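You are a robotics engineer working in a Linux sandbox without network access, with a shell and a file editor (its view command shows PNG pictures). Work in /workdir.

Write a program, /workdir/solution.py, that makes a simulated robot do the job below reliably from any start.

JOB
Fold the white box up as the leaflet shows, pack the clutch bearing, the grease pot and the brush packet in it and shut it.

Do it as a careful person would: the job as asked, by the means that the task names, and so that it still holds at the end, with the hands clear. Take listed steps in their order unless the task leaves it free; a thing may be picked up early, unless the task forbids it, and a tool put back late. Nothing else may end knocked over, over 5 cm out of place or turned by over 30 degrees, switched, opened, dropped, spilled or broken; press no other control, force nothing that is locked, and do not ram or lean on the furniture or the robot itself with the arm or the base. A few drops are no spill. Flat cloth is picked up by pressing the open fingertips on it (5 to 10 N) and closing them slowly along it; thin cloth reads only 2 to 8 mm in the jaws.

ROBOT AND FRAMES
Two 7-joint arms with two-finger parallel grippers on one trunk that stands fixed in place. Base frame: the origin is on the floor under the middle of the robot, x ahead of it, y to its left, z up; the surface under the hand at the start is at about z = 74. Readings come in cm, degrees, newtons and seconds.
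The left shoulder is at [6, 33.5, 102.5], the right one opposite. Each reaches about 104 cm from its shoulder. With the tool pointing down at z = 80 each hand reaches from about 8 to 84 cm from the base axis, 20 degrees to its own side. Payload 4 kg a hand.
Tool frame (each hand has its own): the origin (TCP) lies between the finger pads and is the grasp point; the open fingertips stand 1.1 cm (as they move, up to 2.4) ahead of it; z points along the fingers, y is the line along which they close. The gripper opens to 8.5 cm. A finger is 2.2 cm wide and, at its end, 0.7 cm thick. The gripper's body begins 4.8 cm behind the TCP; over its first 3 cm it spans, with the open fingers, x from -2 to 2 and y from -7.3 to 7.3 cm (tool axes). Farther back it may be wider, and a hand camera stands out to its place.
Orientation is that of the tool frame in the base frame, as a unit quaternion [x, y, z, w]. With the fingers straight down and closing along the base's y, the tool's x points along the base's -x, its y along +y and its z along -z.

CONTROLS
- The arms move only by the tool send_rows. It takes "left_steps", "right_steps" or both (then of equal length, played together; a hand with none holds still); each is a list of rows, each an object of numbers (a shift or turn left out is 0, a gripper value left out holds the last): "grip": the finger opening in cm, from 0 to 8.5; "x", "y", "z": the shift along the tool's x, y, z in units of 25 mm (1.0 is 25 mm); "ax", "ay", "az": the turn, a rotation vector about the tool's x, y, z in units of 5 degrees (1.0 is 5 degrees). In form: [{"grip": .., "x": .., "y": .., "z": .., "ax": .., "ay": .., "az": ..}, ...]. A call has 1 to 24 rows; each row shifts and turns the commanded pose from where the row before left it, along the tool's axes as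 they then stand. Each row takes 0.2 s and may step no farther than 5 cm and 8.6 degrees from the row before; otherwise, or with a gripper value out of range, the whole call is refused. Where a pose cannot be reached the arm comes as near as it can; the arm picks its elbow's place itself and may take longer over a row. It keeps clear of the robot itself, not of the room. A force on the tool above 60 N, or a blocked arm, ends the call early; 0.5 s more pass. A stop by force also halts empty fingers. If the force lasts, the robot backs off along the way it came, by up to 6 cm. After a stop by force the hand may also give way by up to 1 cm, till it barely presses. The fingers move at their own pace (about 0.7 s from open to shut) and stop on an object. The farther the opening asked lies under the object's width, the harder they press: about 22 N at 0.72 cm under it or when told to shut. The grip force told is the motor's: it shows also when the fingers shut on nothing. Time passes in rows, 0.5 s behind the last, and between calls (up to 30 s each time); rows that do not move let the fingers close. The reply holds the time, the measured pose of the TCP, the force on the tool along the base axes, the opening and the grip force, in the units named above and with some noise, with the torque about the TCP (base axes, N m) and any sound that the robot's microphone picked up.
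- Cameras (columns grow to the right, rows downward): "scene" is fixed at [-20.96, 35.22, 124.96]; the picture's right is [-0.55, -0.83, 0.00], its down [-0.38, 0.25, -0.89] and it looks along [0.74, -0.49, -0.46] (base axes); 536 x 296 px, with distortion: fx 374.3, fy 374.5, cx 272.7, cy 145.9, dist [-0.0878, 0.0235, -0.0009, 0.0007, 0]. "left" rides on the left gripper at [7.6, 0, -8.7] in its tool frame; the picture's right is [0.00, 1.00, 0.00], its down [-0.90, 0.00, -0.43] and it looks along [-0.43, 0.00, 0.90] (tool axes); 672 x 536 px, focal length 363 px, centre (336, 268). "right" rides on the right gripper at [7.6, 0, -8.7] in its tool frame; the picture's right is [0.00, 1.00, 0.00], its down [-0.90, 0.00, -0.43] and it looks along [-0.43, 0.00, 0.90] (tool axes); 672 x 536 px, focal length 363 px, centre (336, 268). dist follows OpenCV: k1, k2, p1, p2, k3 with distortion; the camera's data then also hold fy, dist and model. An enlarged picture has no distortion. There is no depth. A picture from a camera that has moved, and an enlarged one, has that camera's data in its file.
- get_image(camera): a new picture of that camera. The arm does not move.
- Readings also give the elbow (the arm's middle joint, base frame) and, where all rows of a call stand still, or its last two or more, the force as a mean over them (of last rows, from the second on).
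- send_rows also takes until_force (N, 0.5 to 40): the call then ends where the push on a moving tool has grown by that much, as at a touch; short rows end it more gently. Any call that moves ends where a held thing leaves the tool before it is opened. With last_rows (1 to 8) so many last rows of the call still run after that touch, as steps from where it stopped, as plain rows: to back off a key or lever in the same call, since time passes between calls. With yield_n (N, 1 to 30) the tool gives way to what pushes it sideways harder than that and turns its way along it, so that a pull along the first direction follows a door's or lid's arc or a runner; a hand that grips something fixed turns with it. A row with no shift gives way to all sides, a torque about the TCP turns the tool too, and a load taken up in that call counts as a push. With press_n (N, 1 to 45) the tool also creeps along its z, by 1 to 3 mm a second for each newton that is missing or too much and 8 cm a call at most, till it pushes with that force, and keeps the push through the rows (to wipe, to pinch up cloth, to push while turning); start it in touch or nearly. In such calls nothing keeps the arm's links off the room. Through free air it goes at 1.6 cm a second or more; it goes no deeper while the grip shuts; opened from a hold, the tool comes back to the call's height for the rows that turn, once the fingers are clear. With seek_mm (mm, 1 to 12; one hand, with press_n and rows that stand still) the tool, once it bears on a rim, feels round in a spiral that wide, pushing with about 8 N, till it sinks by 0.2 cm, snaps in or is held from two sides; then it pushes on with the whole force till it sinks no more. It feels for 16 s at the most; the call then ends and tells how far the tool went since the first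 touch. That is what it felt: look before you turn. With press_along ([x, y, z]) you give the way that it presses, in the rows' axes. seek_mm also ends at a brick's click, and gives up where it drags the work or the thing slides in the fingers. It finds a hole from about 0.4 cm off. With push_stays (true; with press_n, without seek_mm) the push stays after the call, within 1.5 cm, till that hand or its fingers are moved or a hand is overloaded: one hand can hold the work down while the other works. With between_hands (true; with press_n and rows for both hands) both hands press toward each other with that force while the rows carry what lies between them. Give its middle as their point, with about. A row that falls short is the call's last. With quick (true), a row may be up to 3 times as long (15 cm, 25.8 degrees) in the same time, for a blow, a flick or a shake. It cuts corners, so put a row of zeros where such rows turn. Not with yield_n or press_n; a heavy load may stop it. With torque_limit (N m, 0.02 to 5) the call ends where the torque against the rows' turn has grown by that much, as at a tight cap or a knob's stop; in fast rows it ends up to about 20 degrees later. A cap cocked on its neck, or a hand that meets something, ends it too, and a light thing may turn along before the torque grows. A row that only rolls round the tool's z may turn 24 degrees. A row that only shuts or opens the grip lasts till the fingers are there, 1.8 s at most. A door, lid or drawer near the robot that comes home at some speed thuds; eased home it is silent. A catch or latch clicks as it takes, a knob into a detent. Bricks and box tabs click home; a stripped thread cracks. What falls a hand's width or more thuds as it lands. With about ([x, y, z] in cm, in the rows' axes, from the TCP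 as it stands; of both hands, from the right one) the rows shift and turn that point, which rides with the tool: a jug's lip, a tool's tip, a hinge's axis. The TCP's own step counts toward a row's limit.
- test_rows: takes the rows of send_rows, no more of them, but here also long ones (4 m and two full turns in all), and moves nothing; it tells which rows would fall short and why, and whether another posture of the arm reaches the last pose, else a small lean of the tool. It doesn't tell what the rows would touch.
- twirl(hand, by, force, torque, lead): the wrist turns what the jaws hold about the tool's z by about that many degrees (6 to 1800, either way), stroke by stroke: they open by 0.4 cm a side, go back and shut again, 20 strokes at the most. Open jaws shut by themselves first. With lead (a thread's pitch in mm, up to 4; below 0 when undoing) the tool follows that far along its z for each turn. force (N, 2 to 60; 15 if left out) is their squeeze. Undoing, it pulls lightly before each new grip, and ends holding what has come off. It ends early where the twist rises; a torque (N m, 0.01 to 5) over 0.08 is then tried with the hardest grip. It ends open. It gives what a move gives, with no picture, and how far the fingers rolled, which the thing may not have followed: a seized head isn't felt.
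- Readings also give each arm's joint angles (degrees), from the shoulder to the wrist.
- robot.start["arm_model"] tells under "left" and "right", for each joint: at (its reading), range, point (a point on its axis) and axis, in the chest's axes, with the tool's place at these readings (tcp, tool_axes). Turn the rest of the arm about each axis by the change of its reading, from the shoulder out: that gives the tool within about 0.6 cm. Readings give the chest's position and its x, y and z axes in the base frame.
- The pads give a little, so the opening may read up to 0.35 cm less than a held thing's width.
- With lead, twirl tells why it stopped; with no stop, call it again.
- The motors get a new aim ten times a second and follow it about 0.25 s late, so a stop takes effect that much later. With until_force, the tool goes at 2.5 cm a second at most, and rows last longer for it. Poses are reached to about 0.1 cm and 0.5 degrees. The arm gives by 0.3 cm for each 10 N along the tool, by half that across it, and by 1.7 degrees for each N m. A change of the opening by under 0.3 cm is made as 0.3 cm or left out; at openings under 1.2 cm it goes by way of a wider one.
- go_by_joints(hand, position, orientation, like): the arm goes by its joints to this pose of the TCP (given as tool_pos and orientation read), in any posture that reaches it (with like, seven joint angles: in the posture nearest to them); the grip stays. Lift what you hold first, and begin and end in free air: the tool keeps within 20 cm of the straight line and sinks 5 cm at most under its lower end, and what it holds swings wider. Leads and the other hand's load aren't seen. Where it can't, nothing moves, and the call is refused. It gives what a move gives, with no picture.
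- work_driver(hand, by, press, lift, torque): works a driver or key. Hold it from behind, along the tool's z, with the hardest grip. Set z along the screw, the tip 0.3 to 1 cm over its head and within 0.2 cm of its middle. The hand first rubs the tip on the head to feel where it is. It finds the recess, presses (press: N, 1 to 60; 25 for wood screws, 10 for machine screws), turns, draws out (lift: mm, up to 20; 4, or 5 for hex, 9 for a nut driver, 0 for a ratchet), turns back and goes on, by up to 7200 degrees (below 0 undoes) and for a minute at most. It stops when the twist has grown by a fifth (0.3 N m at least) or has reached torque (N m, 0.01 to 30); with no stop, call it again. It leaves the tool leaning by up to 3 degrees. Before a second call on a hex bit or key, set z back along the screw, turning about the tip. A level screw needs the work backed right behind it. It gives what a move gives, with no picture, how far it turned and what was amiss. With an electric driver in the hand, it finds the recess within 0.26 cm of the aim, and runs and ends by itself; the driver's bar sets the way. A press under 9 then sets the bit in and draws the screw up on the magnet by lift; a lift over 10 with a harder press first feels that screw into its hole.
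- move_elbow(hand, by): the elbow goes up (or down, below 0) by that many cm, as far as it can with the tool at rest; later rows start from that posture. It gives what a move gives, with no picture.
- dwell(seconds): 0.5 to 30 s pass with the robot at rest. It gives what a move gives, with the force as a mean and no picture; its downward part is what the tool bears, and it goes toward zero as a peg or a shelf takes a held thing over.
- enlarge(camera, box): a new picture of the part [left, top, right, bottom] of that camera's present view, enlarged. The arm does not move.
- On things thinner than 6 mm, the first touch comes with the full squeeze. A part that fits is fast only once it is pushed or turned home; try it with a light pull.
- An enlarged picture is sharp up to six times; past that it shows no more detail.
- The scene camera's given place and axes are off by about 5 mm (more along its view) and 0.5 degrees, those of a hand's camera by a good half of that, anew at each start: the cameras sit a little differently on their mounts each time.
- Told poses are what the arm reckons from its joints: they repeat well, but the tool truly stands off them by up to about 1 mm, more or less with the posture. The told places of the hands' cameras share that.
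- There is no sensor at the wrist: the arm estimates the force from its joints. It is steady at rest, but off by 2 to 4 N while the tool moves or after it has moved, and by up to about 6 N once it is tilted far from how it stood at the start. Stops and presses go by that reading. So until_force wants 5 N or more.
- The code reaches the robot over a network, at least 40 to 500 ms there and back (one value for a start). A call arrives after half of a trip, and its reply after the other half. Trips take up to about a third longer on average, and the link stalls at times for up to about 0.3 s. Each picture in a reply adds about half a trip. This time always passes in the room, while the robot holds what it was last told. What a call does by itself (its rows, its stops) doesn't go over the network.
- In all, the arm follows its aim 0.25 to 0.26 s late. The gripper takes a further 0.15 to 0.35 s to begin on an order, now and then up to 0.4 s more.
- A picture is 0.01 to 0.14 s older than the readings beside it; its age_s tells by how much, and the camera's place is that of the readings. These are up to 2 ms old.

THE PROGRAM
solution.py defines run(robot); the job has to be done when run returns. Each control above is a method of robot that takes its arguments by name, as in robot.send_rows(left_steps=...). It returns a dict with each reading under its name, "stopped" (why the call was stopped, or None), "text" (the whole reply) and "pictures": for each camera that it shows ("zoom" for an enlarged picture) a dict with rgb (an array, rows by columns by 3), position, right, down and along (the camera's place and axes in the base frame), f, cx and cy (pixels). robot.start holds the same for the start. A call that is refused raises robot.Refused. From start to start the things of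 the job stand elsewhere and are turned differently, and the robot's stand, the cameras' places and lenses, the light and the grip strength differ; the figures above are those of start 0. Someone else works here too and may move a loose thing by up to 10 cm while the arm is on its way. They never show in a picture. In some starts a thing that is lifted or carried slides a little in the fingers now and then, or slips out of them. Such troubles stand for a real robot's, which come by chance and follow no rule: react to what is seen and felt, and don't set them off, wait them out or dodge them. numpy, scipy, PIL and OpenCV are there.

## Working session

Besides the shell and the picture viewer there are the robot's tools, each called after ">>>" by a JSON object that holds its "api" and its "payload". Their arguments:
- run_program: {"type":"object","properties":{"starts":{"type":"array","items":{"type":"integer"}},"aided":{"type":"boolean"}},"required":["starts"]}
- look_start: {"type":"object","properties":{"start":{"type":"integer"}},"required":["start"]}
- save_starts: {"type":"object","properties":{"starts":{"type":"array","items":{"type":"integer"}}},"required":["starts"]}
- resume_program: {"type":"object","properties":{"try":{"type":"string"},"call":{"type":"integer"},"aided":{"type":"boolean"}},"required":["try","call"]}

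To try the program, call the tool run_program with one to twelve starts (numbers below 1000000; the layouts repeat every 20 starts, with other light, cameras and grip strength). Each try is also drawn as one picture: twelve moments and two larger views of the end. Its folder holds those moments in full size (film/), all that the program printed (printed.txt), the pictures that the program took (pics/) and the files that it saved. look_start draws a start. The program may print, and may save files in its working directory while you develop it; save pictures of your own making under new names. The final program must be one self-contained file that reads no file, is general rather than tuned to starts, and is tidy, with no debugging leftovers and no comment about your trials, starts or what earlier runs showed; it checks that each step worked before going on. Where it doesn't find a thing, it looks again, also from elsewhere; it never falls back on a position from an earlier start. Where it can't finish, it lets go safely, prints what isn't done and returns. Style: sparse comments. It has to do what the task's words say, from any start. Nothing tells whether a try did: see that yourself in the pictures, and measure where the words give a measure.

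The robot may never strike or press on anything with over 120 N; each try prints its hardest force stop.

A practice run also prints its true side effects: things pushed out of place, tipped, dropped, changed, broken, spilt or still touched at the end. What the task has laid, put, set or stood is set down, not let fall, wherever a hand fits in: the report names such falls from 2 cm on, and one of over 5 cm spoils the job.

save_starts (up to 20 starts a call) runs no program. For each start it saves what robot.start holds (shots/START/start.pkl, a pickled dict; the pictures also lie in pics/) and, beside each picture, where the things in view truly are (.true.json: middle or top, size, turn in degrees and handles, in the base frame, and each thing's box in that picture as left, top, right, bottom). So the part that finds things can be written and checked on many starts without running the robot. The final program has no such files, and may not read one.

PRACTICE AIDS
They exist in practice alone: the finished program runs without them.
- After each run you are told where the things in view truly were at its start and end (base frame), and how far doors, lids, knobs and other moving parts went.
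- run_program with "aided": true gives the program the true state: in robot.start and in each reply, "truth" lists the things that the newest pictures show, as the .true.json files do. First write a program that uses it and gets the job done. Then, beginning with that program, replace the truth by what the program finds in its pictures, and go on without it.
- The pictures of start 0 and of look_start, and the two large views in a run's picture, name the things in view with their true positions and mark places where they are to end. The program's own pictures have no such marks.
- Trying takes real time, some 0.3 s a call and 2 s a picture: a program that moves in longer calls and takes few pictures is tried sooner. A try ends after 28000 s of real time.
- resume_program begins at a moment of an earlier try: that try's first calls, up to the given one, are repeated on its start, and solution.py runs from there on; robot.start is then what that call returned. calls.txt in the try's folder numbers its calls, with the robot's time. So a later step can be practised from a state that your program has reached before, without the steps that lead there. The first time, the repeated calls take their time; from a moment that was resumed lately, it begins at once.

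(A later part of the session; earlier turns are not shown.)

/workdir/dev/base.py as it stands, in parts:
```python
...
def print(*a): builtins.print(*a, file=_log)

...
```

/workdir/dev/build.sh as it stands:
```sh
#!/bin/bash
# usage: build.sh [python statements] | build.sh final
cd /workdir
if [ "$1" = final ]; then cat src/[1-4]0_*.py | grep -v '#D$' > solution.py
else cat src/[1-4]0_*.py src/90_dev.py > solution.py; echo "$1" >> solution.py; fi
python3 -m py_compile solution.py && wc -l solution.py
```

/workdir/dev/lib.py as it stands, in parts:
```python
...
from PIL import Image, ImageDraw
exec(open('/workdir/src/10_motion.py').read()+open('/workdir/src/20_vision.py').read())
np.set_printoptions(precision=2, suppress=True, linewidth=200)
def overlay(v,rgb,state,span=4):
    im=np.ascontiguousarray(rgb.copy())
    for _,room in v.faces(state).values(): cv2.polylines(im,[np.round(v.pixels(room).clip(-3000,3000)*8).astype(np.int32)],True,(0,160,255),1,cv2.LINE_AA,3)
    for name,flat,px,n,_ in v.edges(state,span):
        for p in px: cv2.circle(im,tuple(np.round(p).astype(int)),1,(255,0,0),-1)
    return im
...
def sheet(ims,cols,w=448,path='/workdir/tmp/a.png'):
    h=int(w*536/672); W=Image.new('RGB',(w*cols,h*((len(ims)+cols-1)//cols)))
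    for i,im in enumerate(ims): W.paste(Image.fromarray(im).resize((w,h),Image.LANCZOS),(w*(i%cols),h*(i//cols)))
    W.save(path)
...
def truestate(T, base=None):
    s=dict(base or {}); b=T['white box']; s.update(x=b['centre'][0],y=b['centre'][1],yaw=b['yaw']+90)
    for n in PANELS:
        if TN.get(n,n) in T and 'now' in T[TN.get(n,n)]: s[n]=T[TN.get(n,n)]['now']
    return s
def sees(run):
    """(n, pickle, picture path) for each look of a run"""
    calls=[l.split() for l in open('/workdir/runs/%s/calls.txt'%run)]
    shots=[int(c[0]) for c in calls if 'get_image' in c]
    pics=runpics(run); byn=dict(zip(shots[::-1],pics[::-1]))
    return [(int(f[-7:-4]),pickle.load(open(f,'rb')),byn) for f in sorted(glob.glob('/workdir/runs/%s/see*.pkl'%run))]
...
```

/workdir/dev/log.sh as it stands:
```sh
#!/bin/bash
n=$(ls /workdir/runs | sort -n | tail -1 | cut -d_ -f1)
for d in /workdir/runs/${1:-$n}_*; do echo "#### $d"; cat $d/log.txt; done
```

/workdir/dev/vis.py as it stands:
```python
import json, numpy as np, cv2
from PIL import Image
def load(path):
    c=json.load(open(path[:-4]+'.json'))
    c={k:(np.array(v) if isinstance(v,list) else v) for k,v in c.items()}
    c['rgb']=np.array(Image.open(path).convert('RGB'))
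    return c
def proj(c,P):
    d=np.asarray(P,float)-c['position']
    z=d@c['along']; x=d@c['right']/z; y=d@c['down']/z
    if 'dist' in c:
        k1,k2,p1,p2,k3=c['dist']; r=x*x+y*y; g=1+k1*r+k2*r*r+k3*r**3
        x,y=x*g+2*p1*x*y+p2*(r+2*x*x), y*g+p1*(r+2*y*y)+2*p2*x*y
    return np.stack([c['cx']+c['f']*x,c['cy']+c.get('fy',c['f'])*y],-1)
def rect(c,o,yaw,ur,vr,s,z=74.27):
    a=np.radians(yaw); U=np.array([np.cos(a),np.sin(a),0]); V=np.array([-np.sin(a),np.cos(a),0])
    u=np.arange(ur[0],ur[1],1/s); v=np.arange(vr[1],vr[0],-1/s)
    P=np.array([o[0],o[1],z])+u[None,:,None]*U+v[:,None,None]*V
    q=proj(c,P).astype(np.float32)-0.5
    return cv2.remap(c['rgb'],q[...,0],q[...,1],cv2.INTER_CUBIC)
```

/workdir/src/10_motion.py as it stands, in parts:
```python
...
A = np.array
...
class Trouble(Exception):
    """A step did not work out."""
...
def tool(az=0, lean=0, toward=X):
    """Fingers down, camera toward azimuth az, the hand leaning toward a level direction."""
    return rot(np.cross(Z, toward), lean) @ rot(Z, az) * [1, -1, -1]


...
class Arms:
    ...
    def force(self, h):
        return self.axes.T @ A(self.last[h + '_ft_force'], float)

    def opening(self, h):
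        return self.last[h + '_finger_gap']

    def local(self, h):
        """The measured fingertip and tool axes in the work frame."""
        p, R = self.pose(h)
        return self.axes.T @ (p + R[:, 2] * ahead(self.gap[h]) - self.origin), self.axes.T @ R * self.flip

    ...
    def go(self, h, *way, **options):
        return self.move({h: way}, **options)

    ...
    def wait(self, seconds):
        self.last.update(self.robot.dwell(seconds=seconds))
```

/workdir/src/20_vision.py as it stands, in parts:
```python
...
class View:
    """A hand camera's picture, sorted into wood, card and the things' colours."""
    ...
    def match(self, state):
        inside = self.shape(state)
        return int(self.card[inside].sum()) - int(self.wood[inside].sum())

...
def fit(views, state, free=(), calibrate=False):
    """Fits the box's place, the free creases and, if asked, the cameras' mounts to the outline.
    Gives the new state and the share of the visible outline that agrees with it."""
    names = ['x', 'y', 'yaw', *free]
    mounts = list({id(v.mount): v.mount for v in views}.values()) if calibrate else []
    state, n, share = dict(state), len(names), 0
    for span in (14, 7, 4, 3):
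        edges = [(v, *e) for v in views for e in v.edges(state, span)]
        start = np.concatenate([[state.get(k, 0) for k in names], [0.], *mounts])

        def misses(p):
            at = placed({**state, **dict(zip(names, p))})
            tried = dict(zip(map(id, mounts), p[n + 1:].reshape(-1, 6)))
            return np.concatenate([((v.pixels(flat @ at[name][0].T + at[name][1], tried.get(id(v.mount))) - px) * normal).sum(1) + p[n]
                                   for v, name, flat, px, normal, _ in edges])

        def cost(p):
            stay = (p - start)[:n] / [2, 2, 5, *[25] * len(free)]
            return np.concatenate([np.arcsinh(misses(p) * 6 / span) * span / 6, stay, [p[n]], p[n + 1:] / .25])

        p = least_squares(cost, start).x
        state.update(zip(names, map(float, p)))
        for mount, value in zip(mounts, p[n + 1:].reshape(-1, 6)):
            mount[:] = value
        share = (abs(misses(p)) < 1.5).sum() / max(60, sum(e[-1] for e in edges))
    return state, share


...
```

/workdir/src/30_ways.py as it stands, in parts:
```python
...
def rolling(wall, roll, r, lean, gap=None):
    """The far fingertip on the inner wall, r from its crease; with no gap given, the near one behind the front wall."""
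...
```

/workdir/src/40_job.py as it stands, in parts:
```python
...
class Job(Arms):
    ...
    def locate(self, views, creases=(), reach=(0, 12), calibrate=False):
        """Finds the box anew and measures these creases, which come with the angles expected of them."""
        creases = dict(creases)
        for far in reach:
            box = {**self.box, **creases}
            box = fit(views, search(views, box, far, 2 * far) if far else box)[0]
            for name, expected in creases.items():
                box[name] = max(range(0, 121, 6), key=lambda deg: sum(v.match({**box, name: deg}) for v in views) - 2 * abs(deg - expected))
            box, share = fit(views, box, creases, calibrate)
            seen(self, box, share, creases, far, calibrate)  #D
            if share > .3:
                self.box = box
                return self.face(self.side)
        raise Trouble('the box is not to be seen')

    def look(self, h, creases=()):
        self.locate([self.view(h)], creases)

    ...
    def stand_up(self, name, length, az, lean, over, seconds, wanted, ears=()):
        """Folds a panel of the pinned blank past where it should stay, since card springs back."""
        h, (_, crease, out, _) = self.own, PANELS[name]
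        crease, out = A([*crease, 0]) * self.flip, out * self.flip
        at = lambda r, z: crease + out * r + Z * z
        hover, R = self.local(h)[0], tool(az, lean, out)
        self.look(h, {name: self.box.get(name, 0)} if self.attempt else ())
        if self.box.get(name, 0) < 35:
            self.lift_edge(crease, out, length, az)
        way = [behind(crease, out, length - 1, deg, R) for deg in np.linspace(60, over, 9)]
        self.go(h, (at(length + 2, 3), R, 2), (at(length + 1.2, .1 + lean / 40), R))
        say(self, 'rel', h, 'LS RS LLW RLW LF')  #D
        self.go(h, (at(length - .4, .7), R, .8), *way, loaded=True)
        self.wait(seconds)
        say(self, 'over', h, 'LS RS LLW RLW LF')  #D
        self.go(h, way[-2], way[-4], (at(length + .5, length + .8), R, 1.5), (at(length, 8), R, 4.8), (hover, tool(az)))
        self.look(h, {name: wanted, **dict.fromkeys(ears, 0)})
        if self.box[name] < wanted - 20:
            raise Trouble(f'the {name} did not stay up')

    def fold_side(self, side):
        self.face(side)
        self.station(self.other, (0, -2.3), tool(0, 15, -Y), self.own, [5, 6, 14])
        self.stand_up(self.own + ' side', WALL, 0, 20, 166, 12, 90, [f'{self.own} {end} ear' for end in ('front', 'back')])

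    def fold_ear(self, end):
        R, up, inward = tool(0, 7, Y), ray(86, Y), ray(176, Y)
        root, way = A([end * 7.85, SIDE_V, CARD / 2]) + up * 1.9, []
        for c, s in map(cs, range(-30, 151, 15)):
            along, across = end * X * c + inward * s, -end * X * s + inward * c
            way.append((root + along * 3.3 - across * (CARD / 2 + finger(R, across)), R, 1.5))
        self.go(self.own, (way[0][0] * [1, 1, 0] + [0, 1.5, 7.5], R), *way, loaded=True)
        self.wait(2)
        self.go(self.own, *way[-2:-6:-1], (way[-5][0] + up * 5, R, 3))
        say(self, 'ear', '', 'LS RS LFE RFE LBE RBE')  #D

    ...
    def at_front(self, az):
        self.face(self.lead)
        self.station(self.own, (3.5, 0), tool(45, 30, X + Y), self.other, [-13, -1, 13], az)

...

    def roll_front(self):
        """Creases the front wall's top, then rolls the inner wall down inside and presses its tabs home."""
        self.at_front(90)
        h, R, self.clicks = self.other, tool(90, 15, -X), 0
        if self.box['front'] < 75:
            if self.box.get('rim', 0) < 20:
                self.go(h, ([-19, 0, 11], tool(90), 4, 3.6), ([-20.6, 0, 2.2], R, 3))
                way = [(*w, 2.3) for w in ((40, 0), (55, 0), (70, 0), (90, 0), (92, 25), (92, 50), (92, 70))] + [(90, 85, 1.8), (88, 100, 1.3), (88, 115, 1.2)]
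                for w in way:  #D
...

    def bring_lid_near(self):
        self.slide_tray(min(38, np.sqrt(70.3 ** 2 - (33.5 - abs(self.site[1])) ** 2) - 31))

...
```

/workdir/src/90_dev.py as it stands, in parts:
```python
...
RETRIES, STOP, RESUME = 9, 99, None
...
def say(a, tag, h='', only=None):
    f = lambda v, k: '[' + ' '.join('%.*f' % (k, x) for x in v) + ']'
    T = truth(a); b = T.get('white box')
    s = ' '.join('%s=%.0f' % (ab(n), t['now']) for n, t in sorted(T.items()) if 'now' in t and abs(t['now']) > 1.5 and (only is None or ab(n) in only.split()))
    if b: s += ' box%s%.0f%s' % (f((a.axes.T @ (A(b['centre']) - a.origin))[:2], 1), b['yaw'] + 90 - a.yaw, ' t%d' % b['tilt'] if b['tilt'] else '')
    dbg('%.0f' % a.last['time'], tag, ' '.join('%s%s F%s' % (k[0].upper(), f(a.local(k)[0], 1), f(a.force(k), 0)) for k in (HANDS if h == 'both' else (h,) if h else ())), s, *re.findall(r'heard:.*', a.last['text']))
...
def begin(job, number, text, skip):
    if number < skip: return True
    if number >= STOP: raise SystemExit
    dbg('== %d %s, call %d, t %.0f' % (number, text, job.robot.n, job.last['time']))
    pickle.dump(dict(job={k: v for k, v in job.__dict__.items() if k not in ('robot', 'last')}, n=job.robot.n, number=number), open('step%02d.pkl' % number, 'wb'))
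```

```bash
cd /workdir && sh dev/log.sh
```

```text
#### /workdir/runs/042_start16
== 3 stand a side up, call 53, t 103
112   see#59  [-0.02 -0.01 -0.36] sh 0.92  
119 in 0 R[0.0 12.4 0.0] F[0 13 4]  box[0.0 -0.0]0
120 in 3.00 R[0.1 11.9 -0.0] F[1 24 4]  box[0.0 -0.3]0
125 arc R[0.1 10.4 3.3] F[1 9 3] RS=52 box[0.0 -0.3]0
128 rel R[0.0 13.0 0.6] F[-1 -1 1] RS=22 box[0.1 -0.3]0
144 over R[0.1 4.7 1.4] F[-1 3 8] RS=156 box[0.1 -0.2]0
148   see#70  [ 0.02  0.06 -0.71] sh 0.70 RS 170/93 RFE -0/-36 RBE -16/-36 
== 4 stand a side up, call 70, t 148
159   see#78  [ 0.03  0.04 -0.61] sh 0.63  
166 in 0 L[0.0 12.3 -0.0] F[-2 12 2]  box[-0.0 -0.0]1
167 in 3.00 L[0.1 12.0 -0.0] F[-0 24 4]  box[-0.0 -0.2]1
172 arc L[0.1 10.4 3.3] F[1 8 2] LS=52 RS=93 box[0.1 -0.2]1
175 rel L[-0.0 13.0 0.5] F[0 -1 1] LS=22 RS=93 box[0.1 -0.2]1
191 over L[0.1 4.6 1.4] F[1 1 8] LS=157 RS=93 box[0.1 -0.2]1
195   see#89  [ 0.04 -0.05 -0.26] sh 0.48 LS 118/93 LFE 0/-37 LBE -1/-37 
== 5 turn the ears in, call 89, t 195
197   see#91  [ 0.06  0.04 -0.39] sh 0.53  
206 ear  LBE=-37 LFE=83 LS=82 RBE=-36 RFE=-36 RS=93 box[0.0 -0.0]0
216 ear  LBE=83 LFE=83 LS=83 RBE=-36 RFE=-36 RS=93 box[0.0 -0.0]0
227   see#105  [-0.06 -0.    0.12] sh 0.68  
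236 ear  LBE=83 LFE=83 LS=83 RBE=-36 RFE=84 RS=81 box[0.4 -0.2]-1
247 ear  LBE=83 LFE=83 LS=83 RBE=84 RFE=84 RS=82 box[0.4 -0.2]-2
252   see#115  [ 0.2  -0.11  0.19] sh 0.95 LFE 81/83 LBE 82/83 RFE 82/84 RBE 85/84 LS 83/83 RS 82/82 
== 6 raise the front wall, call 115, t 252
260   see#121  [-0.05 -0.01  0.1 ] sh 0.99  
266 in R[-18.3 -0.4 0.2] F[-13 0 5]  box[0.0 0.0]-0
271 duck R[-17.7 -0.2 1.3] F[-6 0 1] FW=6 IW=8 WT=8 box[0.2 -0.1]1
274 up R[-9.2 -0.3 7.5] F[-1 -1 0] FW=89 IW=5 WT=6 box[0.2 -0.1]1
277   see#128  [-0.   -0.05 -0.69] sh 0.92 FW 43/42 
== 7 roll the front wall over, call 128, t 277
285 crease R[-16.2 -0.1 3.1] F[-1 0 -0] FW=49 LFE=83 LS=83 RFE=84 RS=82 box[0.0 0.1]1
286 crease R[-15.1 -0.1 4.7] F[-1 -1 -0] FW=59 LFE=84 LS=83 RFE=84 RS=82 WT=2 box[0.0 0.1]1
287 crease R[-13.6 -0.1 5.9] F[-1 -1 -0] FW=70 IW=2 LFE=86 LS=83 RFE=85 RS=82 WT=3 box[0.0 0.1]1
288 crease R[-10.9 -0.1 6.8] F[-2 -1 -1] FW=88 IW=3 LFE=89 LS=83 RFE=89 RS=82 WT=4 box[0.0 0.1]1
289 crease R[-9.0 -0.1 6.8] F[-3 -0 0] FW=91 IW=11 LFE=99 LS=83 RFE=98 RS=82 WT=13 box[0.0 0.1]1
290 crease R[-7.5 -0.1 6.2] F[-4 -1 2] FW=92 IW=13 LFE=103 LS=83 RFE=101 RS=82 WT=30 box[0.0 0.1]1
292 crease R[-6.8 -0.0 5.3] F[-2 -1 6] FW=92 IW=13 LFE=103 LS=83 RFE=101 RS=82 WT=51 box[0.0 0.1]1
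292 crease R[-7.2 -0.0 4.6] F[0 -1 5] FW=91 IW=12 LFE=100 LS=84 RFE=100 RS=84 WT=68 box[0.0 0.1]1
293 crease R[-7.7 0.0 4.2] F[1 -1 6] FW=88 IW=12 LFE=96 LS=87 RFE=96 RS=87 WT=80 box[0.0 0.1]1
294 crease R[-7.8 -0.0 3.8] F[0 -1 6] FW=86 IW=12 LFE=92 LS=89 RFE=92 RS=89 WT=90 box[0.0 0.1]1
299 creased R[-7.9 -0.0 3.8] F[0 -1 5] FW=86 IW=10 LFE=91 LS=90 RFE=91 RS=90 WT=93 box[0.0 0.1]-0
301 rel R[-8.9 -0.0 10.9] F[1 -1 0] FW=50 LFE=87 LS=90 RFE=87 RS=90 WT=52 box[0.0 0.1]-0
305 roll 4.40 4.41 R[-10.5 -0.1 6.5] F[-0 -1 1] FW=67 LFE=88 LS=89 RFE=88 RS=89 WT=57 box[0.0 0.1]-0
306 roll 4.40 4.41 R[-8.7 -0.1 5.9] F[-2 1 1] FW=78 IW=2 LFE=89 LS=89 RFE=89 RS=89 WT=65 box[0.0 0.1]-0
308 roll 4.40 4.41 R[-7.8 -0.1 5.0] F[-2 0 1] FW=83 IW=4 LFE=89 LS=89 RFE=89 RS=89 WT=76 box[0.0 0.1]-0
308 roll 4.40 4.44 R[-7.4 -0.0 4.3] F[-0 -2 3] FW=86 IW=5 LFE=89 LS=89 RFE=89 RS=89 WT=84 box[0.0 0.1]-0
310 roll 4.40 4.44 R[-7.3 -0.0 3.4] F[1 0 3] FW=88 IW=8 LFE=89 LS=90 RFE=89 RS=90 WT=94 box[0.0 0.1]-0
311 roll 3.31 3.27 R[-6.7 -0.0 3.0] F[-0 -0 4] FW=90 IW=14 LFE=91 LS=90 RFE=91 RS=90 WT=98 box[0.0 0.1]-0
313 roll 3.75 3.75 R[-6.4 -0.0 2.4] F[-1 -0 6] FW=91 IW=21 LFE=90 LS=90 RFE=90 RS=90 WT=98 box[0.0 0.1]-0
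  ! stopped stopped in row 2 (right hand): the held thing left the tool; the commanded pose is now the measured one
315 roll 3.13 3.15 R[-6.7 0.0 1.8] F[1 -0 3] FW=90 IW=38 LFE=90 LS=90 RFE=90 RS=90 WT=98 box[0.0 0.1]-0
  ! stopped stopped in row 2 (right hand): the held thing left the tool; the commanded pose is now the measured one
317 roll 2.48 2.40 R[-7.1 0.0 1.5] F[-3 -1 5] FW=90 IW=54 LFE=90 LS=90 RFE=90 RS=90 WT=98 box[0.0 0.1]-0
319 roll 1.70 2.13 R[-7.3 0.0 1.5] F[3 1 2] FW=88 IW=61 LFE=90 LS=90 RFE=90 RS=90 WT=97 box[0.0 0.1]-0
320 roll 0.90 1.65 R[-7.5 -0.0 1.6] F[5 -1 -1] FW=88 IW=86 LFE=90 LS=90 RFE=90 RS=90 WT=80 box[0.0 0.1]-0
321 roll 0.50 0.93 R[-7.8 -0.0 1.6] F[1 -1 3] FW=90 IW=109 LFE=90 LS=90 RFE=90 RS=90 WT=71 box[0.0 0.1]-0
323 drag R[-7.8 -0.0 1.6] F[-1 -2 11] FW=90 IW=109 LFE=90 LS=90 RFE=90 RS=90 WT=72 box[0.0 0.1]-0
324 drag R[-7.8 -0.0 1.6] F[-2 -3 17] FW=90 IW=108 LFE=90 LS=90 RFE=90 RS=90 WT=72 box[0.0 0.1]-0
325 drag R[-7.8 -0.0 1.5] F[-3 -4 22] FW=90 IW=100 LFE=90 LS=90 RFE=90 RS=90 WT=80 box[0.0 0.1]-0 heard: click, click
329   see#165  [ 0.04 -0.09  0.06] sh 0.79 FW 87/89 
== 8 bring the lid within reach, call 165, t 329
339 front grip 0.96 R[-7.8 0.0 1.5] F[-1 1 -0] FW=90 box[0.1 0.2]-0
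345   see#174  [-0.08 -0.07 -0.38] sh 0.82  
```

```bash
cd /workdir && cat dev/ov.py; cat > dev/t4.py <<'EOF'
# re-run locate offline: t4.py run n 'dict of creases'
from lib import *
exec(open('/workdir/src/30_ways.py').read()); src=open('/workdir/src/40_job.py').read(); exec(src)
def seen(a,box,share,creases,far,mount):
    t=truestate(T); print(far, A([box[k]-t[k] for k in ('x','y','yaw')]),'sh %.2f'%share,{k:'%.0f/%.0f'%(box[k],t.get(k,-99)) for k in creases})
run=sys.argv[1]; S={n:(d,byn) for n,d,byn in sees(run)}; ims=[]
for arg in sys.argv[2:]:
    n,_,c=arg.partition(':'); n=int(n); d,byn=S[n]; T=d['truth']
    p=load(byn[n]); h='left' if 'left' in byn[n] else 'right'
    v=View(p,d['mounts'][h]); j=Job.__new__(Job); j.box=dict(d['before']); j.side=1
    cre={k:e for k,e in d['creases'].items()}
    if c: cre,upd=eval(c); j.box.update(upd)
    t0=time.time()
    try: j.locate([v],cre)
    except Trouble as e: print(e)
    ims.append(overlay(v,p['rgb'],j.box))
sheet(ims,min(3,len(ims)),448 if len(ims)>2 else 672)
EOF
python3 - <<'EOF'
p='/workdir/src/40_job.py'; s=open(p).read()
s=s.replace("box[name] = max(range(0, 121, 6), key","box[name] = max(range(-48 * ('ear' in name), 121, 6), key")
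s=s.replace("**dict.fromkeys(ears, 0)}","**dict.fromkeys(ears, -24)}")
s=s.replace("range(-30, 151, 15)","range(-45, 151, 15)").replace("WALL, 0, 20, 166, 12, 90,","WALL, 0, 20, 162, 12, 90,")
open(p,'w').write(s)
EOF
cd dev && python3 t4.py 042_start16 "70:{'right side':90,'right front ear':-24,'right back ear':-24},{}" "89:{'left side':90,'left front ear':-24,'left back ear':-24},{'right side':93,'right front ear':-36,'right back ear':-36}" 165 174
```

```text
from lib import *
run=sys.argv[1]; want=[int(x) for x in sys.argv[2].split(',')]; S=sees(run); byn=S[0][2]; ims=[];cl=[]
for n in want:
    d=next(d for k,d,_ in S if k>=n); f=byn[n]; p=load(f); v=View(p,d['mounts']['left' if 'left' in f else 'right'])
    ims.append(overlay(v,p['rgb'],d['box'])); cl.append(classes(v))
if len(sys.argv)>3: ims+=cl
sheet(ims,min(3,len(want)) if len(want)!=4 else 2,500 if len(want)>2 and len(want)!=4 else 672)
0 [ 0.03  0.05 -0.64] sh 0.55 {'right side': '77/93', 'right front ear': '-24/-36', 'right back ear': '-33/-36'}
0 [ 0.15  0.08 -0.59] sh 0.53 {'left side': '7/93', 'left front ear': '-24/-37', 'left back ear': '-37/-37'}
0 [ 0.04 -0.09  0.06] sh 0.79 {'front': '87/89'}
0 [-0.08 -0.07 -0.38] sh 0.82 {}
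```

View /workdir/tmp/a.png

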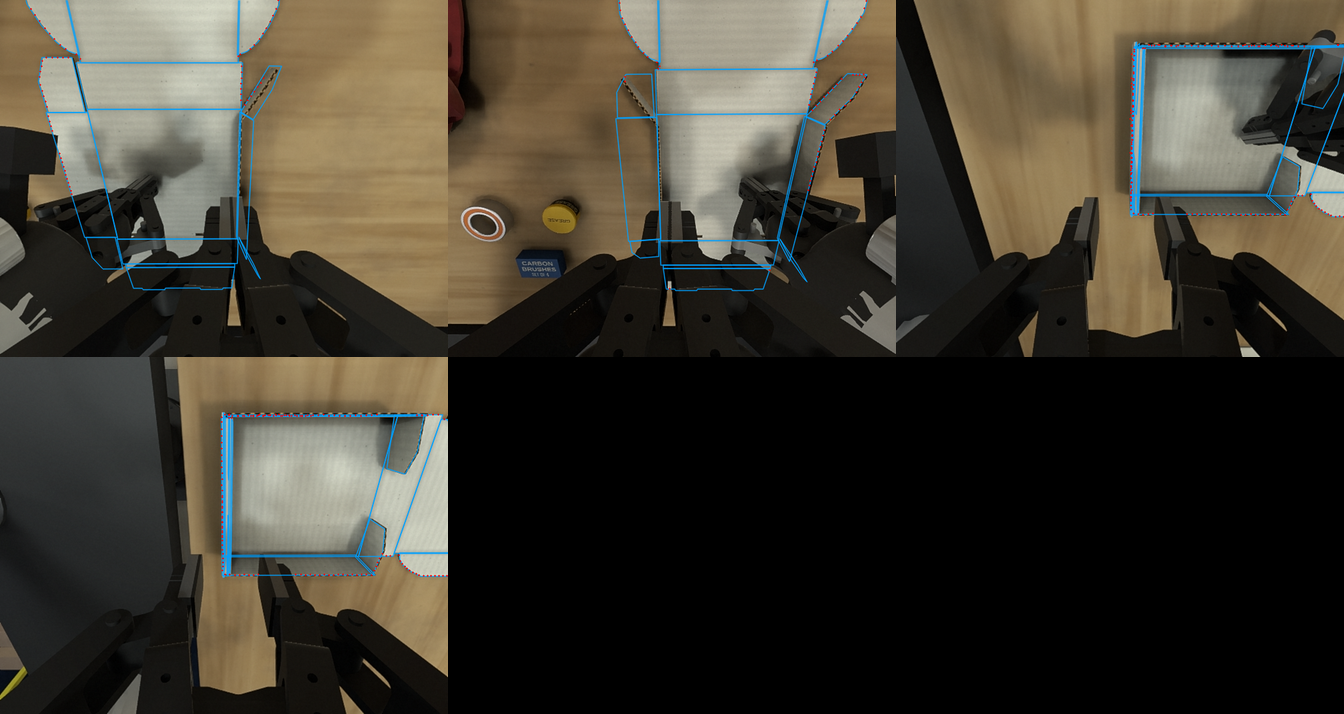

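```bash
cd /workdir && python3 - <<'EOF'
p='/workdir/src/20_vision.py'; s=open(p).read()
s=s.replace("    state, n, share = dict(state), len(names), 0\n","    state, n, share = dict(state), len(names), 0\n    given = A([state[k] for k in names], float)\n")
s=s.replace("start = np.concatenate([[state.get(k, 0) for k in names], [0.], *mounts])","start = np.concatenate([[state[k] for k in names], [0.], *mounts])")
s=s.replace("stay = (p - start)[:n] / [2, 2, 5, *[25] * len(free)]","stay = (p[:n] - given) / [2, 2, 5, *[1.5] * len(free)]")
open(p,'w').write(s)
p='/workdir/src/40_job.py'; s=open(p).read()
s=s.replace("            for name, expected in creases.items():\n                box[name] = max(range(-48 * ('ear' in name), 121, 6), key=lambda deg: sum(v.match({**box, name: deg}) for v in views) - 2 * abs(deg - expected))",
"""            for name, expected in creases.items():
                box[name] = max(range(-48 * ('ear' in name), 121, 4), key=lambda deg: sum(v.match({**box, name: deg}) for v in views) - 4 * abs(deg - expected))""")
open(p,'w').write(s)
EOF
cd dev && python3 t4.py 042_start16 "70:{'right side':90,'right front ear':-24,'right back ear':-24},{}" "89:{'left side':90,'left front ear':-24,'left back ear':-24},{'right side':93,'right front ear':-36,'right back ear':-36}" 115 128 165 174;  python3 t4.py 041_start16 70 89 115 128 154 184
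```

```text
0 [-0.    0.07 -0.76] sh 0.57 {'right side': '96/93', 'right front ear': '-24/-36', 'right back ear': '-37/-36'}
0 [ 0.07 -0.04 -0.24] sh 0.58 {'left side': '99/93', 'left front ear': '-24/-37', 'left back ear': '-40/-37'}
0 [ 0.21 -0.11  0.2 ] sh 0.94 {'left front ear': '84/83', 'left back ear': '84/83', 'right front ear': '84/84', 'right back ear': '87/84', 'left side': '83/83', 'right side': '82/82'}
0 [ 0.   -0.06 -0.71] sh 0.91 {'front': '43/42'}
0 [ 0.15 -0.08  0.1 ] sh 0.78 {'front': '88/89'}
0 [-0.08 -0.07 -0.38] sh 0.82 {}
0 [ 0.06 -0.04 -0.65] sh 0.85 {'right side': '84/84', 'right front ear': '0/-1', 'right back ear': '-1/-1'}
0 [ 0.09 -0.01 -0.45] sh 0.86 {'left side': '84/84', 'left front ear': '0/-1', 'left back ear': '-1/-1'}
0 [ 0.12 -0.14 -0.12] sh 0.97 {'left front ear': '80/82', 'left back ear': '80/81', 'right front ear': '80/79', 'right back ear': '83/82', 'left side': '77/78', 'right side': '78/78'}
0 [ 0.01 -0.08 -0.06] sh 0.88 {'front': '44/42'}
0 [ 0.2  -0.05  0.51] sh 0.36 {'front': '5/35'}
0 [ 0.33 -0.34 -0.13] sh 0.36 {'front': '0/37'}
```

```bash
cd /workdir && python3 - <<'EOF'
p='src/40_job.py'; s=open(p).read()
def cut(a,b,new=''):
    global s
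    i=s.index(a); j=s.index(b,i); s=s[:i]+new+s[j:]
cut("    def roll_front(self):","    def bring_lid_near",'''    def crease_rim(self):
        h, R = self.other, tool(90, 15, -X)
        way = [(*w, 2.3) for w in ((40, 0), (55, 0), (70, 0), (90, 0), (92, 25), (92, 50), (92, 70))] + [(90, 85, 1.8), (88, 100, 1.3), (88, 115, 1.2)]
        self.go(h, ([-19, 0, 11], tool(90), 4, 3.6), ([-20.6, 0, 2.2], R, 3))
        self.go(h, *[rolling(*w, 15, 3.6) for w in way], loaded=True)
        self.wait(4)
        say(self, 'creased', h, 'FW WT IW LS RS LFE RFE')  #D
        self.go(h, ([-8.4, 0, 6], R, 1, 4.4), ([-9, 0, 11], tool(90), 2))
        say(self, 'rel', h, 'FW WT IW LS RS LFE RFE')  #D
        self.box.update(front=50, rim=52, inner=0)

    def roll_inner_wall(self):
        """Rolls the inner wall down over the ears, squeezes the double wall and draws its tabs into their slots."""
        h, R, set_in = self.other, tool(90), self.box['rim'] + self.box['inner']
        over = [(wall, max(roll, set_in + 5), 2.7, 15, 4.4) for wall, roll in ((35, 0), (50, 0), (66, 60), (76, 70), (80, 82), (82, 95), (83, 110))]
        down = [(85, 120, 2.8, 15), (88, 125, 3.5, 10), (89, 140, 3.5, 5), (90, 152, 3.4, 0)]
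        shut = [(90, 165, 3.1, 0), (90, 180, 2.8, 0), (90, 184, 2.8, 0, .5)]
        self.box.update(front=40, rim=40, inner=50)
        self.go(h, ([-17, 0, 10], tool(90, 15, -X), 3, 4.4))
        for way in (over, down[:2], down[2:], shut):
            self.go(h, *[rolling(*w) for w in way for _ in range(1 + (way is not over))], loaded=True)
            say(self, 'roll %.2f %.2f' % (self.gap[h], self.opening(h)), h, 'FW WT IW LS RS LFE RFE')  #D
            if self.force(h)[2] > 25:
                raise Trouble('the inner wall is caught')
        self.go(h, ([-7.83, 0, 1.4], R, 1), loaded=True)
        for z in (.8, .5, .2):
            if self.clicks < 2 and self.force(h)[2] < 30:
                self.go(h, ([-7.83, 0, z], R, .15), loaded=True)
                say(self, 'drag %.2f' % self.opening(h), h, 'FW WT IW LS RS LFE RFE')  #D
        self.go(h, (self.local(h)[0], R, .4), (self.local(h)[0], R, 1, 3), loaded=True)
        self.go(h, ([-7.83, 0, 7], R, 3), ([-9, -1, 14], R, 4.8))

    def roll_front(self):
        self.at_front(90)
        h, R = self.other, tool(90)
        self.look(h)
        if self.box['front'] < 75:
            self.clicks = 0
            if 'rim' not in self.box:
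                self.crease_rim()
            self.roll_inner_wall()
        loose = dict(self.box)
        self.box.update({name: 90 for name in self.box if 'side' in name or 'front ear' in name}, rim=82, inner=97)
        self.look(h, {'front': 90})
        if self.box['front'] < 75:
            self.box = {**loose, 'front': 40}
            raise Trouble('the front wall did not lock')
        for v, z in ((0, 4), (4.2, 3.9), (-4.2, 3.9)):
            if self.clicks < 2:
                self.go(h, ([-7.7, v, 6], R, 3, 0), ([-7.7, v, 5], R, .5), ([-7.7, v, z], R, .3), ([-7.7, v, z], R), ([-7.7, v, 8], R, 1.5), loaded=True)
                say(self, 'seat', h, 'FW WT IW')  #D

''')
open(p,'w').write(s)
p='src/90_dev.py'; s=open(p).read()
s=s.replace("    if number >= STOP: raise SystemExit\n","")
s+="    if number >= STOP: raise SystemExit\n"
open(p,'w').write(s)
EOF
dev/build.sh "RETRIES, STOP, RESUME = 0, 13, '/workdir/runs/042_start16/step08.pkl'"
```

```text
1049 solution.py
```

>>> {"api": "resume_program", "payload": {"try": "042_start16", "call": 165, "aided": true}}

```text
start 16: the program ran to its end; ended at 470 s after 73 calls; force stops 0; side effects: none; picture: runs/043_start16/film.png
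truly, at the start (base frame, cm): white box middle [37.0, -25.9, 74.1], turned -78.0 degrees; clutch bearing middle [32.8, 1.6, 74.9], turned -63.0 degrees; white box inside top [37.1, -25.9, 74.3], turned -78.0 degrees; grease pot middle [40.6, 2.7, 74.9], turned 86.0 degrees; brush packet middle [49.7, 2.4, 74.9], turned 14.0 degrees; white box right back ear middle [49.0, -33.3, 74.1], turned to 0.0 degrees (shut 90.0, open 0.0); white box right lid wing middle [58.7, -30.2, 74.1], turned to 0.0 degrees (shut 90.0, open 0.0); white box right side middle [39.0, -35.5, 74.1], turned to 0.0 degrees (shut 90.0, open 0.0); white box back wall middle [47.0, -23.7, 74.1], turned to -0.0 degrees (shut 90.0, open 0.0); box leaflet middle [60.0, -58.5, 87.3], turned -91.0 degrees; white box lid middle [56.5, -21.7, 74.1], turned to 0.0 degrees (shut 90.0, open 0.0); white box lid flap middle [65.6, -19.7, 74.1], turned to 0.0 degrees (shut 90.0, open 0.0); white box left back ear middle [44.9, -14.2, 74.1], turned to 0.0 degrees (shut 90.0, open 0.0); white box right front ear middle [28.8, -37.6, 74.1], turned to -0.0 degrees (shut 90.0, open 0.0); white box left lid wing middle [55.0, -13.0, 74.1], turned to 0.0 degrees (shut 90.0, open 0.0); white box left side middle [34.9, -16.4, 74.1], turned to 0.0 degrees (shut 90.0, open 0.0)
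truly, at the end (base frame, cm): white box middle [38.0, 0.0, 74.2], turned -90.0 degrees; white box inside top [38.2, 0.0, 74.3], turned -90.0 degrees; grease pot middle [40.8, 19.9, 74.9], turned 86.0 degrees; brush packet middle [33.0, 24.1, 74.9], turned -91.0 degrees; white box wall top middle [30.2, 0.0, 78.4], turned to 81.2 degrees (shut 90.0, open 0.0); white box inner wall middle [30.6, 0.0, 76.4], turned to 97.7 degrees (shut 90.0, open 0.0); white box front wall middle [29.8, 0.0, 76.3], turned to 89.4 degrees (shut 90.0, open 0.0); white box left side middle [38.0, 7.7, 76.3], turned to 90.3 degrees (shut 90.0, open 0.0); white box right side middle [38.0, -7.6, 76.3], turned to 90.3 degrees (shut 90.0, open 0.0); white box right back ear middle [46.1, -5.2, 76.2], turned to 84.3 degrees (shut 90.0, open 0.0); white box left back ear middle [46.2, 5.3, 76.2], turned to 82.5 degrees (shut 90.0, open 0.0); white box back wall middle [48.3, 0.0, 74.2], turned to -0.0 degrees (shut 90.0, open 0.0); red t-shirt middle [59.1, 32.9, 79.3], its own corners (two of the hem, then the upper outer ends) [[68.6, 30.2, 74.2], [63.7, 32.0, 74.1], [68.9, 41.1, 75.3], [66.9, 37.7, 74.4]], the middle of its top edge [56.6, 32.7, 83.3], 11% lying open; white box lid middle [58.1, 0.0, 74.1], turned to 0.0 degrees (shut 90.0, open 0.0); white box left lid wing middle [58.3, 8.2, 75.4], turned to 51.1 degrees (shut 90.0, open 0.0); white box right lid wing middle [58.3, -8.2, 75.4], turned to 51.3 degrees (shut 90.0, open 0.0)
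truly, parts that move: white box right back ear turns from 90 (shut) to 0 (open) degrees: 0 at the start, -64.6 to 149.7 on the way, 84.3 at the end; white box right lid wing turns from 90 (shut) to 0 (open) degrees: 0 at the start, 0 to 94.7 on the way, 51.3 at the end; white box right side turns from 90 (shut) to 0 (open) degrees: 0 at the start, 0 to 156.2 on the way, 90.3 at the end; white box back wall turns from 90 (shut) to 0 (open) degrees: -0 at the start, -0.2 to 0.2 on the way, -0 at the end; white box lid turns from 90 (shut) to 0 (open) degrees: 0 at the start, 0 to 0.3 on the way, 0 at the end; white box lid flap turns from 90 (shut) to 0 (open) degrees: 0 at the start, 0 to 167.5 on the way, 99.7 at the end; white box left back ear turns from 90 (shut) to 0 (open) degrees: 0 at the start, -66.4 to 148.3 on the way, 82.5 at the end; white box right front ear turns from 90 (shut) to 0 (open) degrees: -0 at the start, -64.7 to 151.4 on the way, 89.5 at the end
```

```bash
cd /workdir && sh dev/log.sh
```

```text
#### /workdir/runs/043_start16
== 8 bring the lid within reach, call 165, t 329
338 front grip 0.96 R[-7.8 -0.0 1.6] F[0 -0 -1] FW=90 box[0.1 0.1]-0
344   see#174  [-0.04 -0.11 -0.45] sh 0.81  
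== 9 fold a wing, call 174, t 344
353   see#180  [-0.02  0.1  -0.42] sh 0.66  
360 in -0 R[20.0 11.1 0.0] F[-1 14 3]  box[0.0 0.1]0
361 in 2.77 R[20.0 11.0 0.0] F[-3 25 8]  box[0.0 0.1]0
365 arc R[19.8 8.9 2.7] F[-1 0 -1] LS=90 RLW=19 RS=90 box[0.0 0.1]0
368 rel R[19.9 11.8 0.6] F[-1 -0 -0] LS=90 RLW=19 RS=90 box[0.0 0.1]0
373 over R[20.0 7.5 2.8] F[-2 3 1] LS=90 RLW=95 RS=90 box[0.0 0.1]0
376   see#191  [ 0.03  0.09 -0.4 ] sh 0.71 RLW 52/51 
== 10 fold a wing, call 191, t 376
388   see#199  [ 0.04  0.08 -0.22] sh 0.79  
395 in -0 L[20.1 11.1 -0.0] F[1 12 4]  box[-0.0 -0.1]0
396 in 3.00 L[20.1 11.0 -0.0] F[-2 25 7]  box[-0.0 -0.1]0
400 arc L[20.1 9.9 2.5] F[-0 9 1] LLW=48 LS=90 RLW=51 RS=90 box[-0.0 -0.1]0
404 rel L[20.0 11.8 0.5] F[1 -2 1] LLW=19 LS=90 RLW=51 RS=90 box[-0.0 -0.1]0
409 over L[20.0 7.5 2.7] F[0 3 2] LLW=94 LS=90 RLW=51 RS=90 box[-0.0 -0.1]0
412   see#210  [ 0.08  0.08 -0.27] sh 0.87 LLW 52/51 
== 11 fold the flap, call 210, t 412
423   see#218  [ 0.07 -0.07 -0.31] sh 0.81  
430 in -0 L[31.5 0.0 0.2] F[12 -3 -0]  box[-0.1 0.1]0
431 in 3.00 L[31.2 0.0 0.8] F[25 -4 2]  box[-0.1 0.1]0
435 arc L[29.9 0.0 2.9] F[7 -2 2] LLW=51 LS=90 LF=56 RLW=51 RS=90 box[-0.1 0.1]0
439 rel L[32.4 -0.0 0.2] F[1 -1 0] LLW=51 LS=90 LF=25 RLW=51 RS=90 box[-0.1 0.1]0
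450 over L[25.2 -0.0 0.8] F[2 0 3] LLW=51 LS=90 LF=167 RLW=51 RS=90 box[-0.1 0.1]0
453   see#229  [ 0.22  0.01 -0.31] sh 0.80 LF 116/100 
== 12 set the tray straight, call 229, t 453
465 front grip 0.96 R[-7.9 0.0 1.6] F[-0 0 -0] FW=90 box[-0.0 -0.1]0
469   see#238  [-0.06 -0.17 -0.27] sh 0.71  
== 13 pack the clutch bearing, call 238, t 469
```

```bash
cd /workdir && dev/build.sh "RETRIES, STOP, RESUME = 0, 99, '/workdir/runs/043_start16/step13.pkl'"
```

```text
1049 solution.py
```

>>> {"api": "resume_program", "payload": {"try": "043_start16", "call": 238, "aided": true}}

```text
start 16: the program ran to its end; ended at 620 s after 81 calls; force stops 0; side effects: none; picture: runs/044_start16/film.png
truly, at the start (base frame, cm): white box middle [37.0, -25.9, 74.1], turned -78.0 degrees; clutch bearing middle [32.8, 1.6, 74.9], turned -63.0 degrees; white box inside top [37.1, -25.9, 74.3], turned -78.0 degrees; grease pot middle [40.6, 2.7, 74.9], turned 86.0 degrees; brush packet middle [49.7, 2.4, 74.9], turned 14.0 degrees; white box right back ear middle [49.0, -33.3, 74.1], turned to 0.0 degrees (shut 90.0, open 0.0); white box right lid wing middle [58.7, -30.2, 74.1], turned to 0.0 degrees (shut 90.0, open 0.0); white box right side middle [39.0, -35.5, 74.1], turned to 0.0 degrees (shut 90.0, open 0.0); white box back wall middle [47.0, -23.7, 74.1], turned to -0.0 degrees (shut 90.0, open 0.0); box leaflet middle [60.0, -58.5, 87.3], turned -91.0 degrees; white box lid middle [56.5, -21.7, 74.1], turned to 0.0 degrees (shut 90.0, open 0.0); white box lid flap middle [65.6, -19.7, 74.1], turned to 0.0 degrees (shut 90.0, open 0.0); white box left back ear middle [44.9, -14.2, 74.1], turned to 0.0 degrees (shut 90.0, open 0.0); white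 box right front ear middle [28.8, -37.6, 74.1], turned to -0.0 degrees (shut 90.0, open 0.0); white box left lid wing middle [55.0, -13.0, 74.1], turned to 0.0 degrees (shut 90.0, open 0.0); white box left side middle [34.9, -16.4, 74.1], turned to 0.0 degrees (shut 90.0, open 0.0)
truly, at the end (base frame, cm): white box inside top [38.0, -0.9, 74.3], turned -89.0 degrees; white box right lid wing middle [38.1, -8.2, 76.6], turned to 87.4 degrees (shut 90.0, open 0.0); white box right side middle [37.9, -8.6, 76.3], turned to 89.8 degrees (shut 90.0, open 0.0); white box left side middle [37.7, 6.8, 76.3], turned to 89.5 degrees (shut 90.0, open 0.0); white box left lid wing middle [37.9, 6.4, 76.6], turned to 87.3 degrees (shut 90.0, open 0.0); white box wall top middle [29.9, -1.0, 78.4], turned to 81.3 degrees (shut 90.0, open 0.0); white box lid middle [38.2, -0.9, 78.2], turned to 90.8 degrees (shut 90.0, open 0.0); white box inner wall middle [30.3, -1.0, 76.4], turned to 97.6 degrees (shut 90.0, open 0.0); white box lid flap middle [30.9, -1.0, 76.3], turned to 99.5 degrees (shut 90.0, open 0.0); white box front wall middle [29.6, -1.0, 76.3], turned to 89.4 degrees (shut 90.0, open 0.0); white box back wall middle [45.9, -0.8, 76.3], turned to 90.6 degrees (shut 90.0, open 0.0); red t-shirt middle [59.1, 32.9, 79.3], its own corners (two of the hem, then the upper outer ends) [[68.6, 30.2, 74.2], [63.7, 32.0, 74.1], [68.9, 41.1, 75.3], [66.9, 37.7, 74.4]], the middle of its top edge [56.6, 32.7, 83.3], 11% lying open
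truly, parts that move: white box right back ear turns from 90 (shut) to 0 (open) degrees: 0 at the start, 0 to 90 on the way, 90 at the end; white box right lid wing turns from 90 (shut) to 0 (open) degrees: 0 at the start, 0 to 94.7 on the way, 87.4 at the end; white box right side turns from 90 (shut) to 0 (open) degrees: 0 at the start, 0 to 90.3 on the way, 89.8 at the end; white box back wall turns from 90 (shut) to 0 (open) degrees: -0 at the start, -0.2 to 90.6 on the way, 90.6 at the end; white box lid turns from 90 (shut) to 0 (open) degrees: 0 at the start, -0.1 to 90.8 on the way, 90.8 at the end; white box lid flap turns from 90 (shut) to 0 (open) degrees: 0 at the start, 0 to 167.5 on the way, 99.5 at the end; white box left back ear turns from 90 (shut) to 0 (open) degrees: 0 at the start, 0 to 90.1 on the way, 90 at the end; white box right front ear turns from 90 (shut) to 0 (open) degrees: -0 at the start, -0 to 89.6 on the way, 89.5 at the end
The box is folded, packed and shut.
```

```bash
cd /workdir && sh dev/log.sh
```

```text
#### /workdir/runs/044_start16
== 13 pack the clutch bearing, call 238, t 470
     items#241 bearing[ 0.17 -0.03] packet[0.01 0.12]
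480 grip clutch bearing 5.19 L[40.2 29.2 0.5] F[-0 0 -1]  box[38.0 0.0]0
491 put clutch bearing z 0.75 L[3.1 0.0 8.1] F[-0 -1 -1]  box[0.1 0.2]0
493   see#252  [ 0.17  0.09 -0.33] sh 0.71  
     items#252 bearing[ 0.14 -0.08] pot[ 0.3  -0.09] packet[ 0.13 -0.12]
== 14 pack the grease pot, call 252, t 493
     items#255 pot[0.1  0.23] packet[-0.17  0.3 ]
501 grip grease pot 3.96 L[40.8 20.1 0.5] F[1 -0 -0]  box[38.0 0.0]0
511 put grease pot z 0.71 L[-2.0 3.6 8.0] F[-1 -1 -1]  box[-0.2 -0.1]0
513   see#266  [ 0.22 -0.01 -0.4 ] sh 0.77  
     items#266 bearing[ 0.08 -0.08] pot[0.09 0.22] packet[ 0.07 -0.18]
== 15 pack the brush packet, call 266, t 513
     items#269 packet[0.13 0.06]
522 grip brush packet 3.36 L[33.1 24.1 0.4] F[0 -1 0]  box[38.0 0.0]0
533 put brush packet z 0.67 L[-2.3 -3.1 8.0] F[-1 -0 -0]  box[-0.2 0.0]0
534   see#280  [ 0.23 -0.03 -0.39] sh 0.79  
     items#280 bearing[ 0.14 -0.14] pot[0.15 0.28] packet[-0.02  0.12]
== 16 shut the lid, call 280, t 534
540 front grip 0.96 R[-7.8 -4.0 2.1] F[-1 -0 0] FW=90 box[0.1 0.0]0
544 wing grip 0.33 L[18.5 7.0 1.3] F[-1 -0 5] LLW=89 box[0.1 -0.1]-1
558 lifted L[15.9 16.0 16.0] F[1 -1 -0] BW=32 LLW=51 box[0.1 0.0]0
567 up L[2.8 2.2 14.1] F[2 -1 2] R[-7.8 -4.0 2.1] F[-2 -0 -0] BW=91 LLW=51 LS=90 lid=32 LF=100 RLW=51 RS=90 box[0.1 0.0]0
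574 near L[1.5 6.0 12.7] F[3 -2 2] R[-0.7 -11.6 11.1] F[-1 -0 -0] BW=91 LLW=51 LS=90 lid=31 LF=100 RLW=51 RS=90 box[-0.0 0.0]0
575 squeezed L[0.7 4.5 12.1] F[4 2 2] R[-1.3 -8.0 10.4] F[-3 -2 -1] BW=91 LLW=100 LS=90 lid=37 LF=100 RLW=88 RS=90 box[0.6 0.8]-3 t2
576 down L[-0.3 4.5 11.3] F[4 1 3] R[-1.8 -8.0 9.5] F[-1 -2 -1] LLW=100 LS=90 lid=42 LF=100 RLW=90 RS=90 box[0.2 0.7]-1 t2
577 down L[-0.9 4.5 10.7] F[4 1 3] R[-2.1 -7.9 8.8] F[-2 -3 0] LLW=100 LS=90 lid=46 LF=100 RLW=92 RS=90 box[0.1 0.6]0 t2
578 down L[-1.3 4.5 10.0] F[4 2 3] R[-2.4 -7.9 8.1] F[-2 -3 -0] LLW=100 LS=90 lid=49 LF=100 RLW=91 RS=90 box[0.1 0.5]0 t1
579 down L[-1.9 4.5 9.0] F[5 1 3] R[-2.8 -7.9 6.9] F[-2 -3 -1] LLW=99 LS=90 lid=55 LF=100 RLW=92 RS=90 box[-0.0 0.4]0 t1
580 down L[-2.4 4.5 7.7] F[4 1 2] R[-3.0 -7.9 5.6] F[-2 -3 -1] LLW=99 LS=90 lid=62 LF=100 RLW=92 RS=90 box[-0.0 0.4]0 t1
585 unroll L[-2.1 3.6 8.6] F[0 0 0] BW=91 LLW=87 LS=90 lid=67 LF=100 RLW=87 box[-0.4 -0.9]0
586 down L[-2.5 3.6 7.2] F[1 -1 2] BW=91 LLW=87 lid=75 LF=100 RLW=87 box[-0.4 -0.9]0
587 down L[-2.7 3.6 6.4] F[1 -1 2] BW=91 LLW=87 lid=80 LF=100 RLW=87 box[-0.4 -0.9]1
588 down L[-2.8 3.5 5.6] F[1 -0 2] BW=91 LLW=87 lid=84 LF=100 RLW=87 box[-0.4 -0.9]1
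589 down L[-2.9 3.5 4.4] F[1 -2 3] BW=91 LLW=87 lid=90 LF=100 RLW=87 box[-0.4 -0.9]1
610   see#314  [ 0.13 -0.01 -0.97] sh 0.74 lid 92/91 
620 END  FW=89 IW=98 LBE=90 LLW=87 LS=90 lid=91 LF=100 RBE=90 RLW=87 RS=90 WT=81 box[-0.1 0.0]1
```

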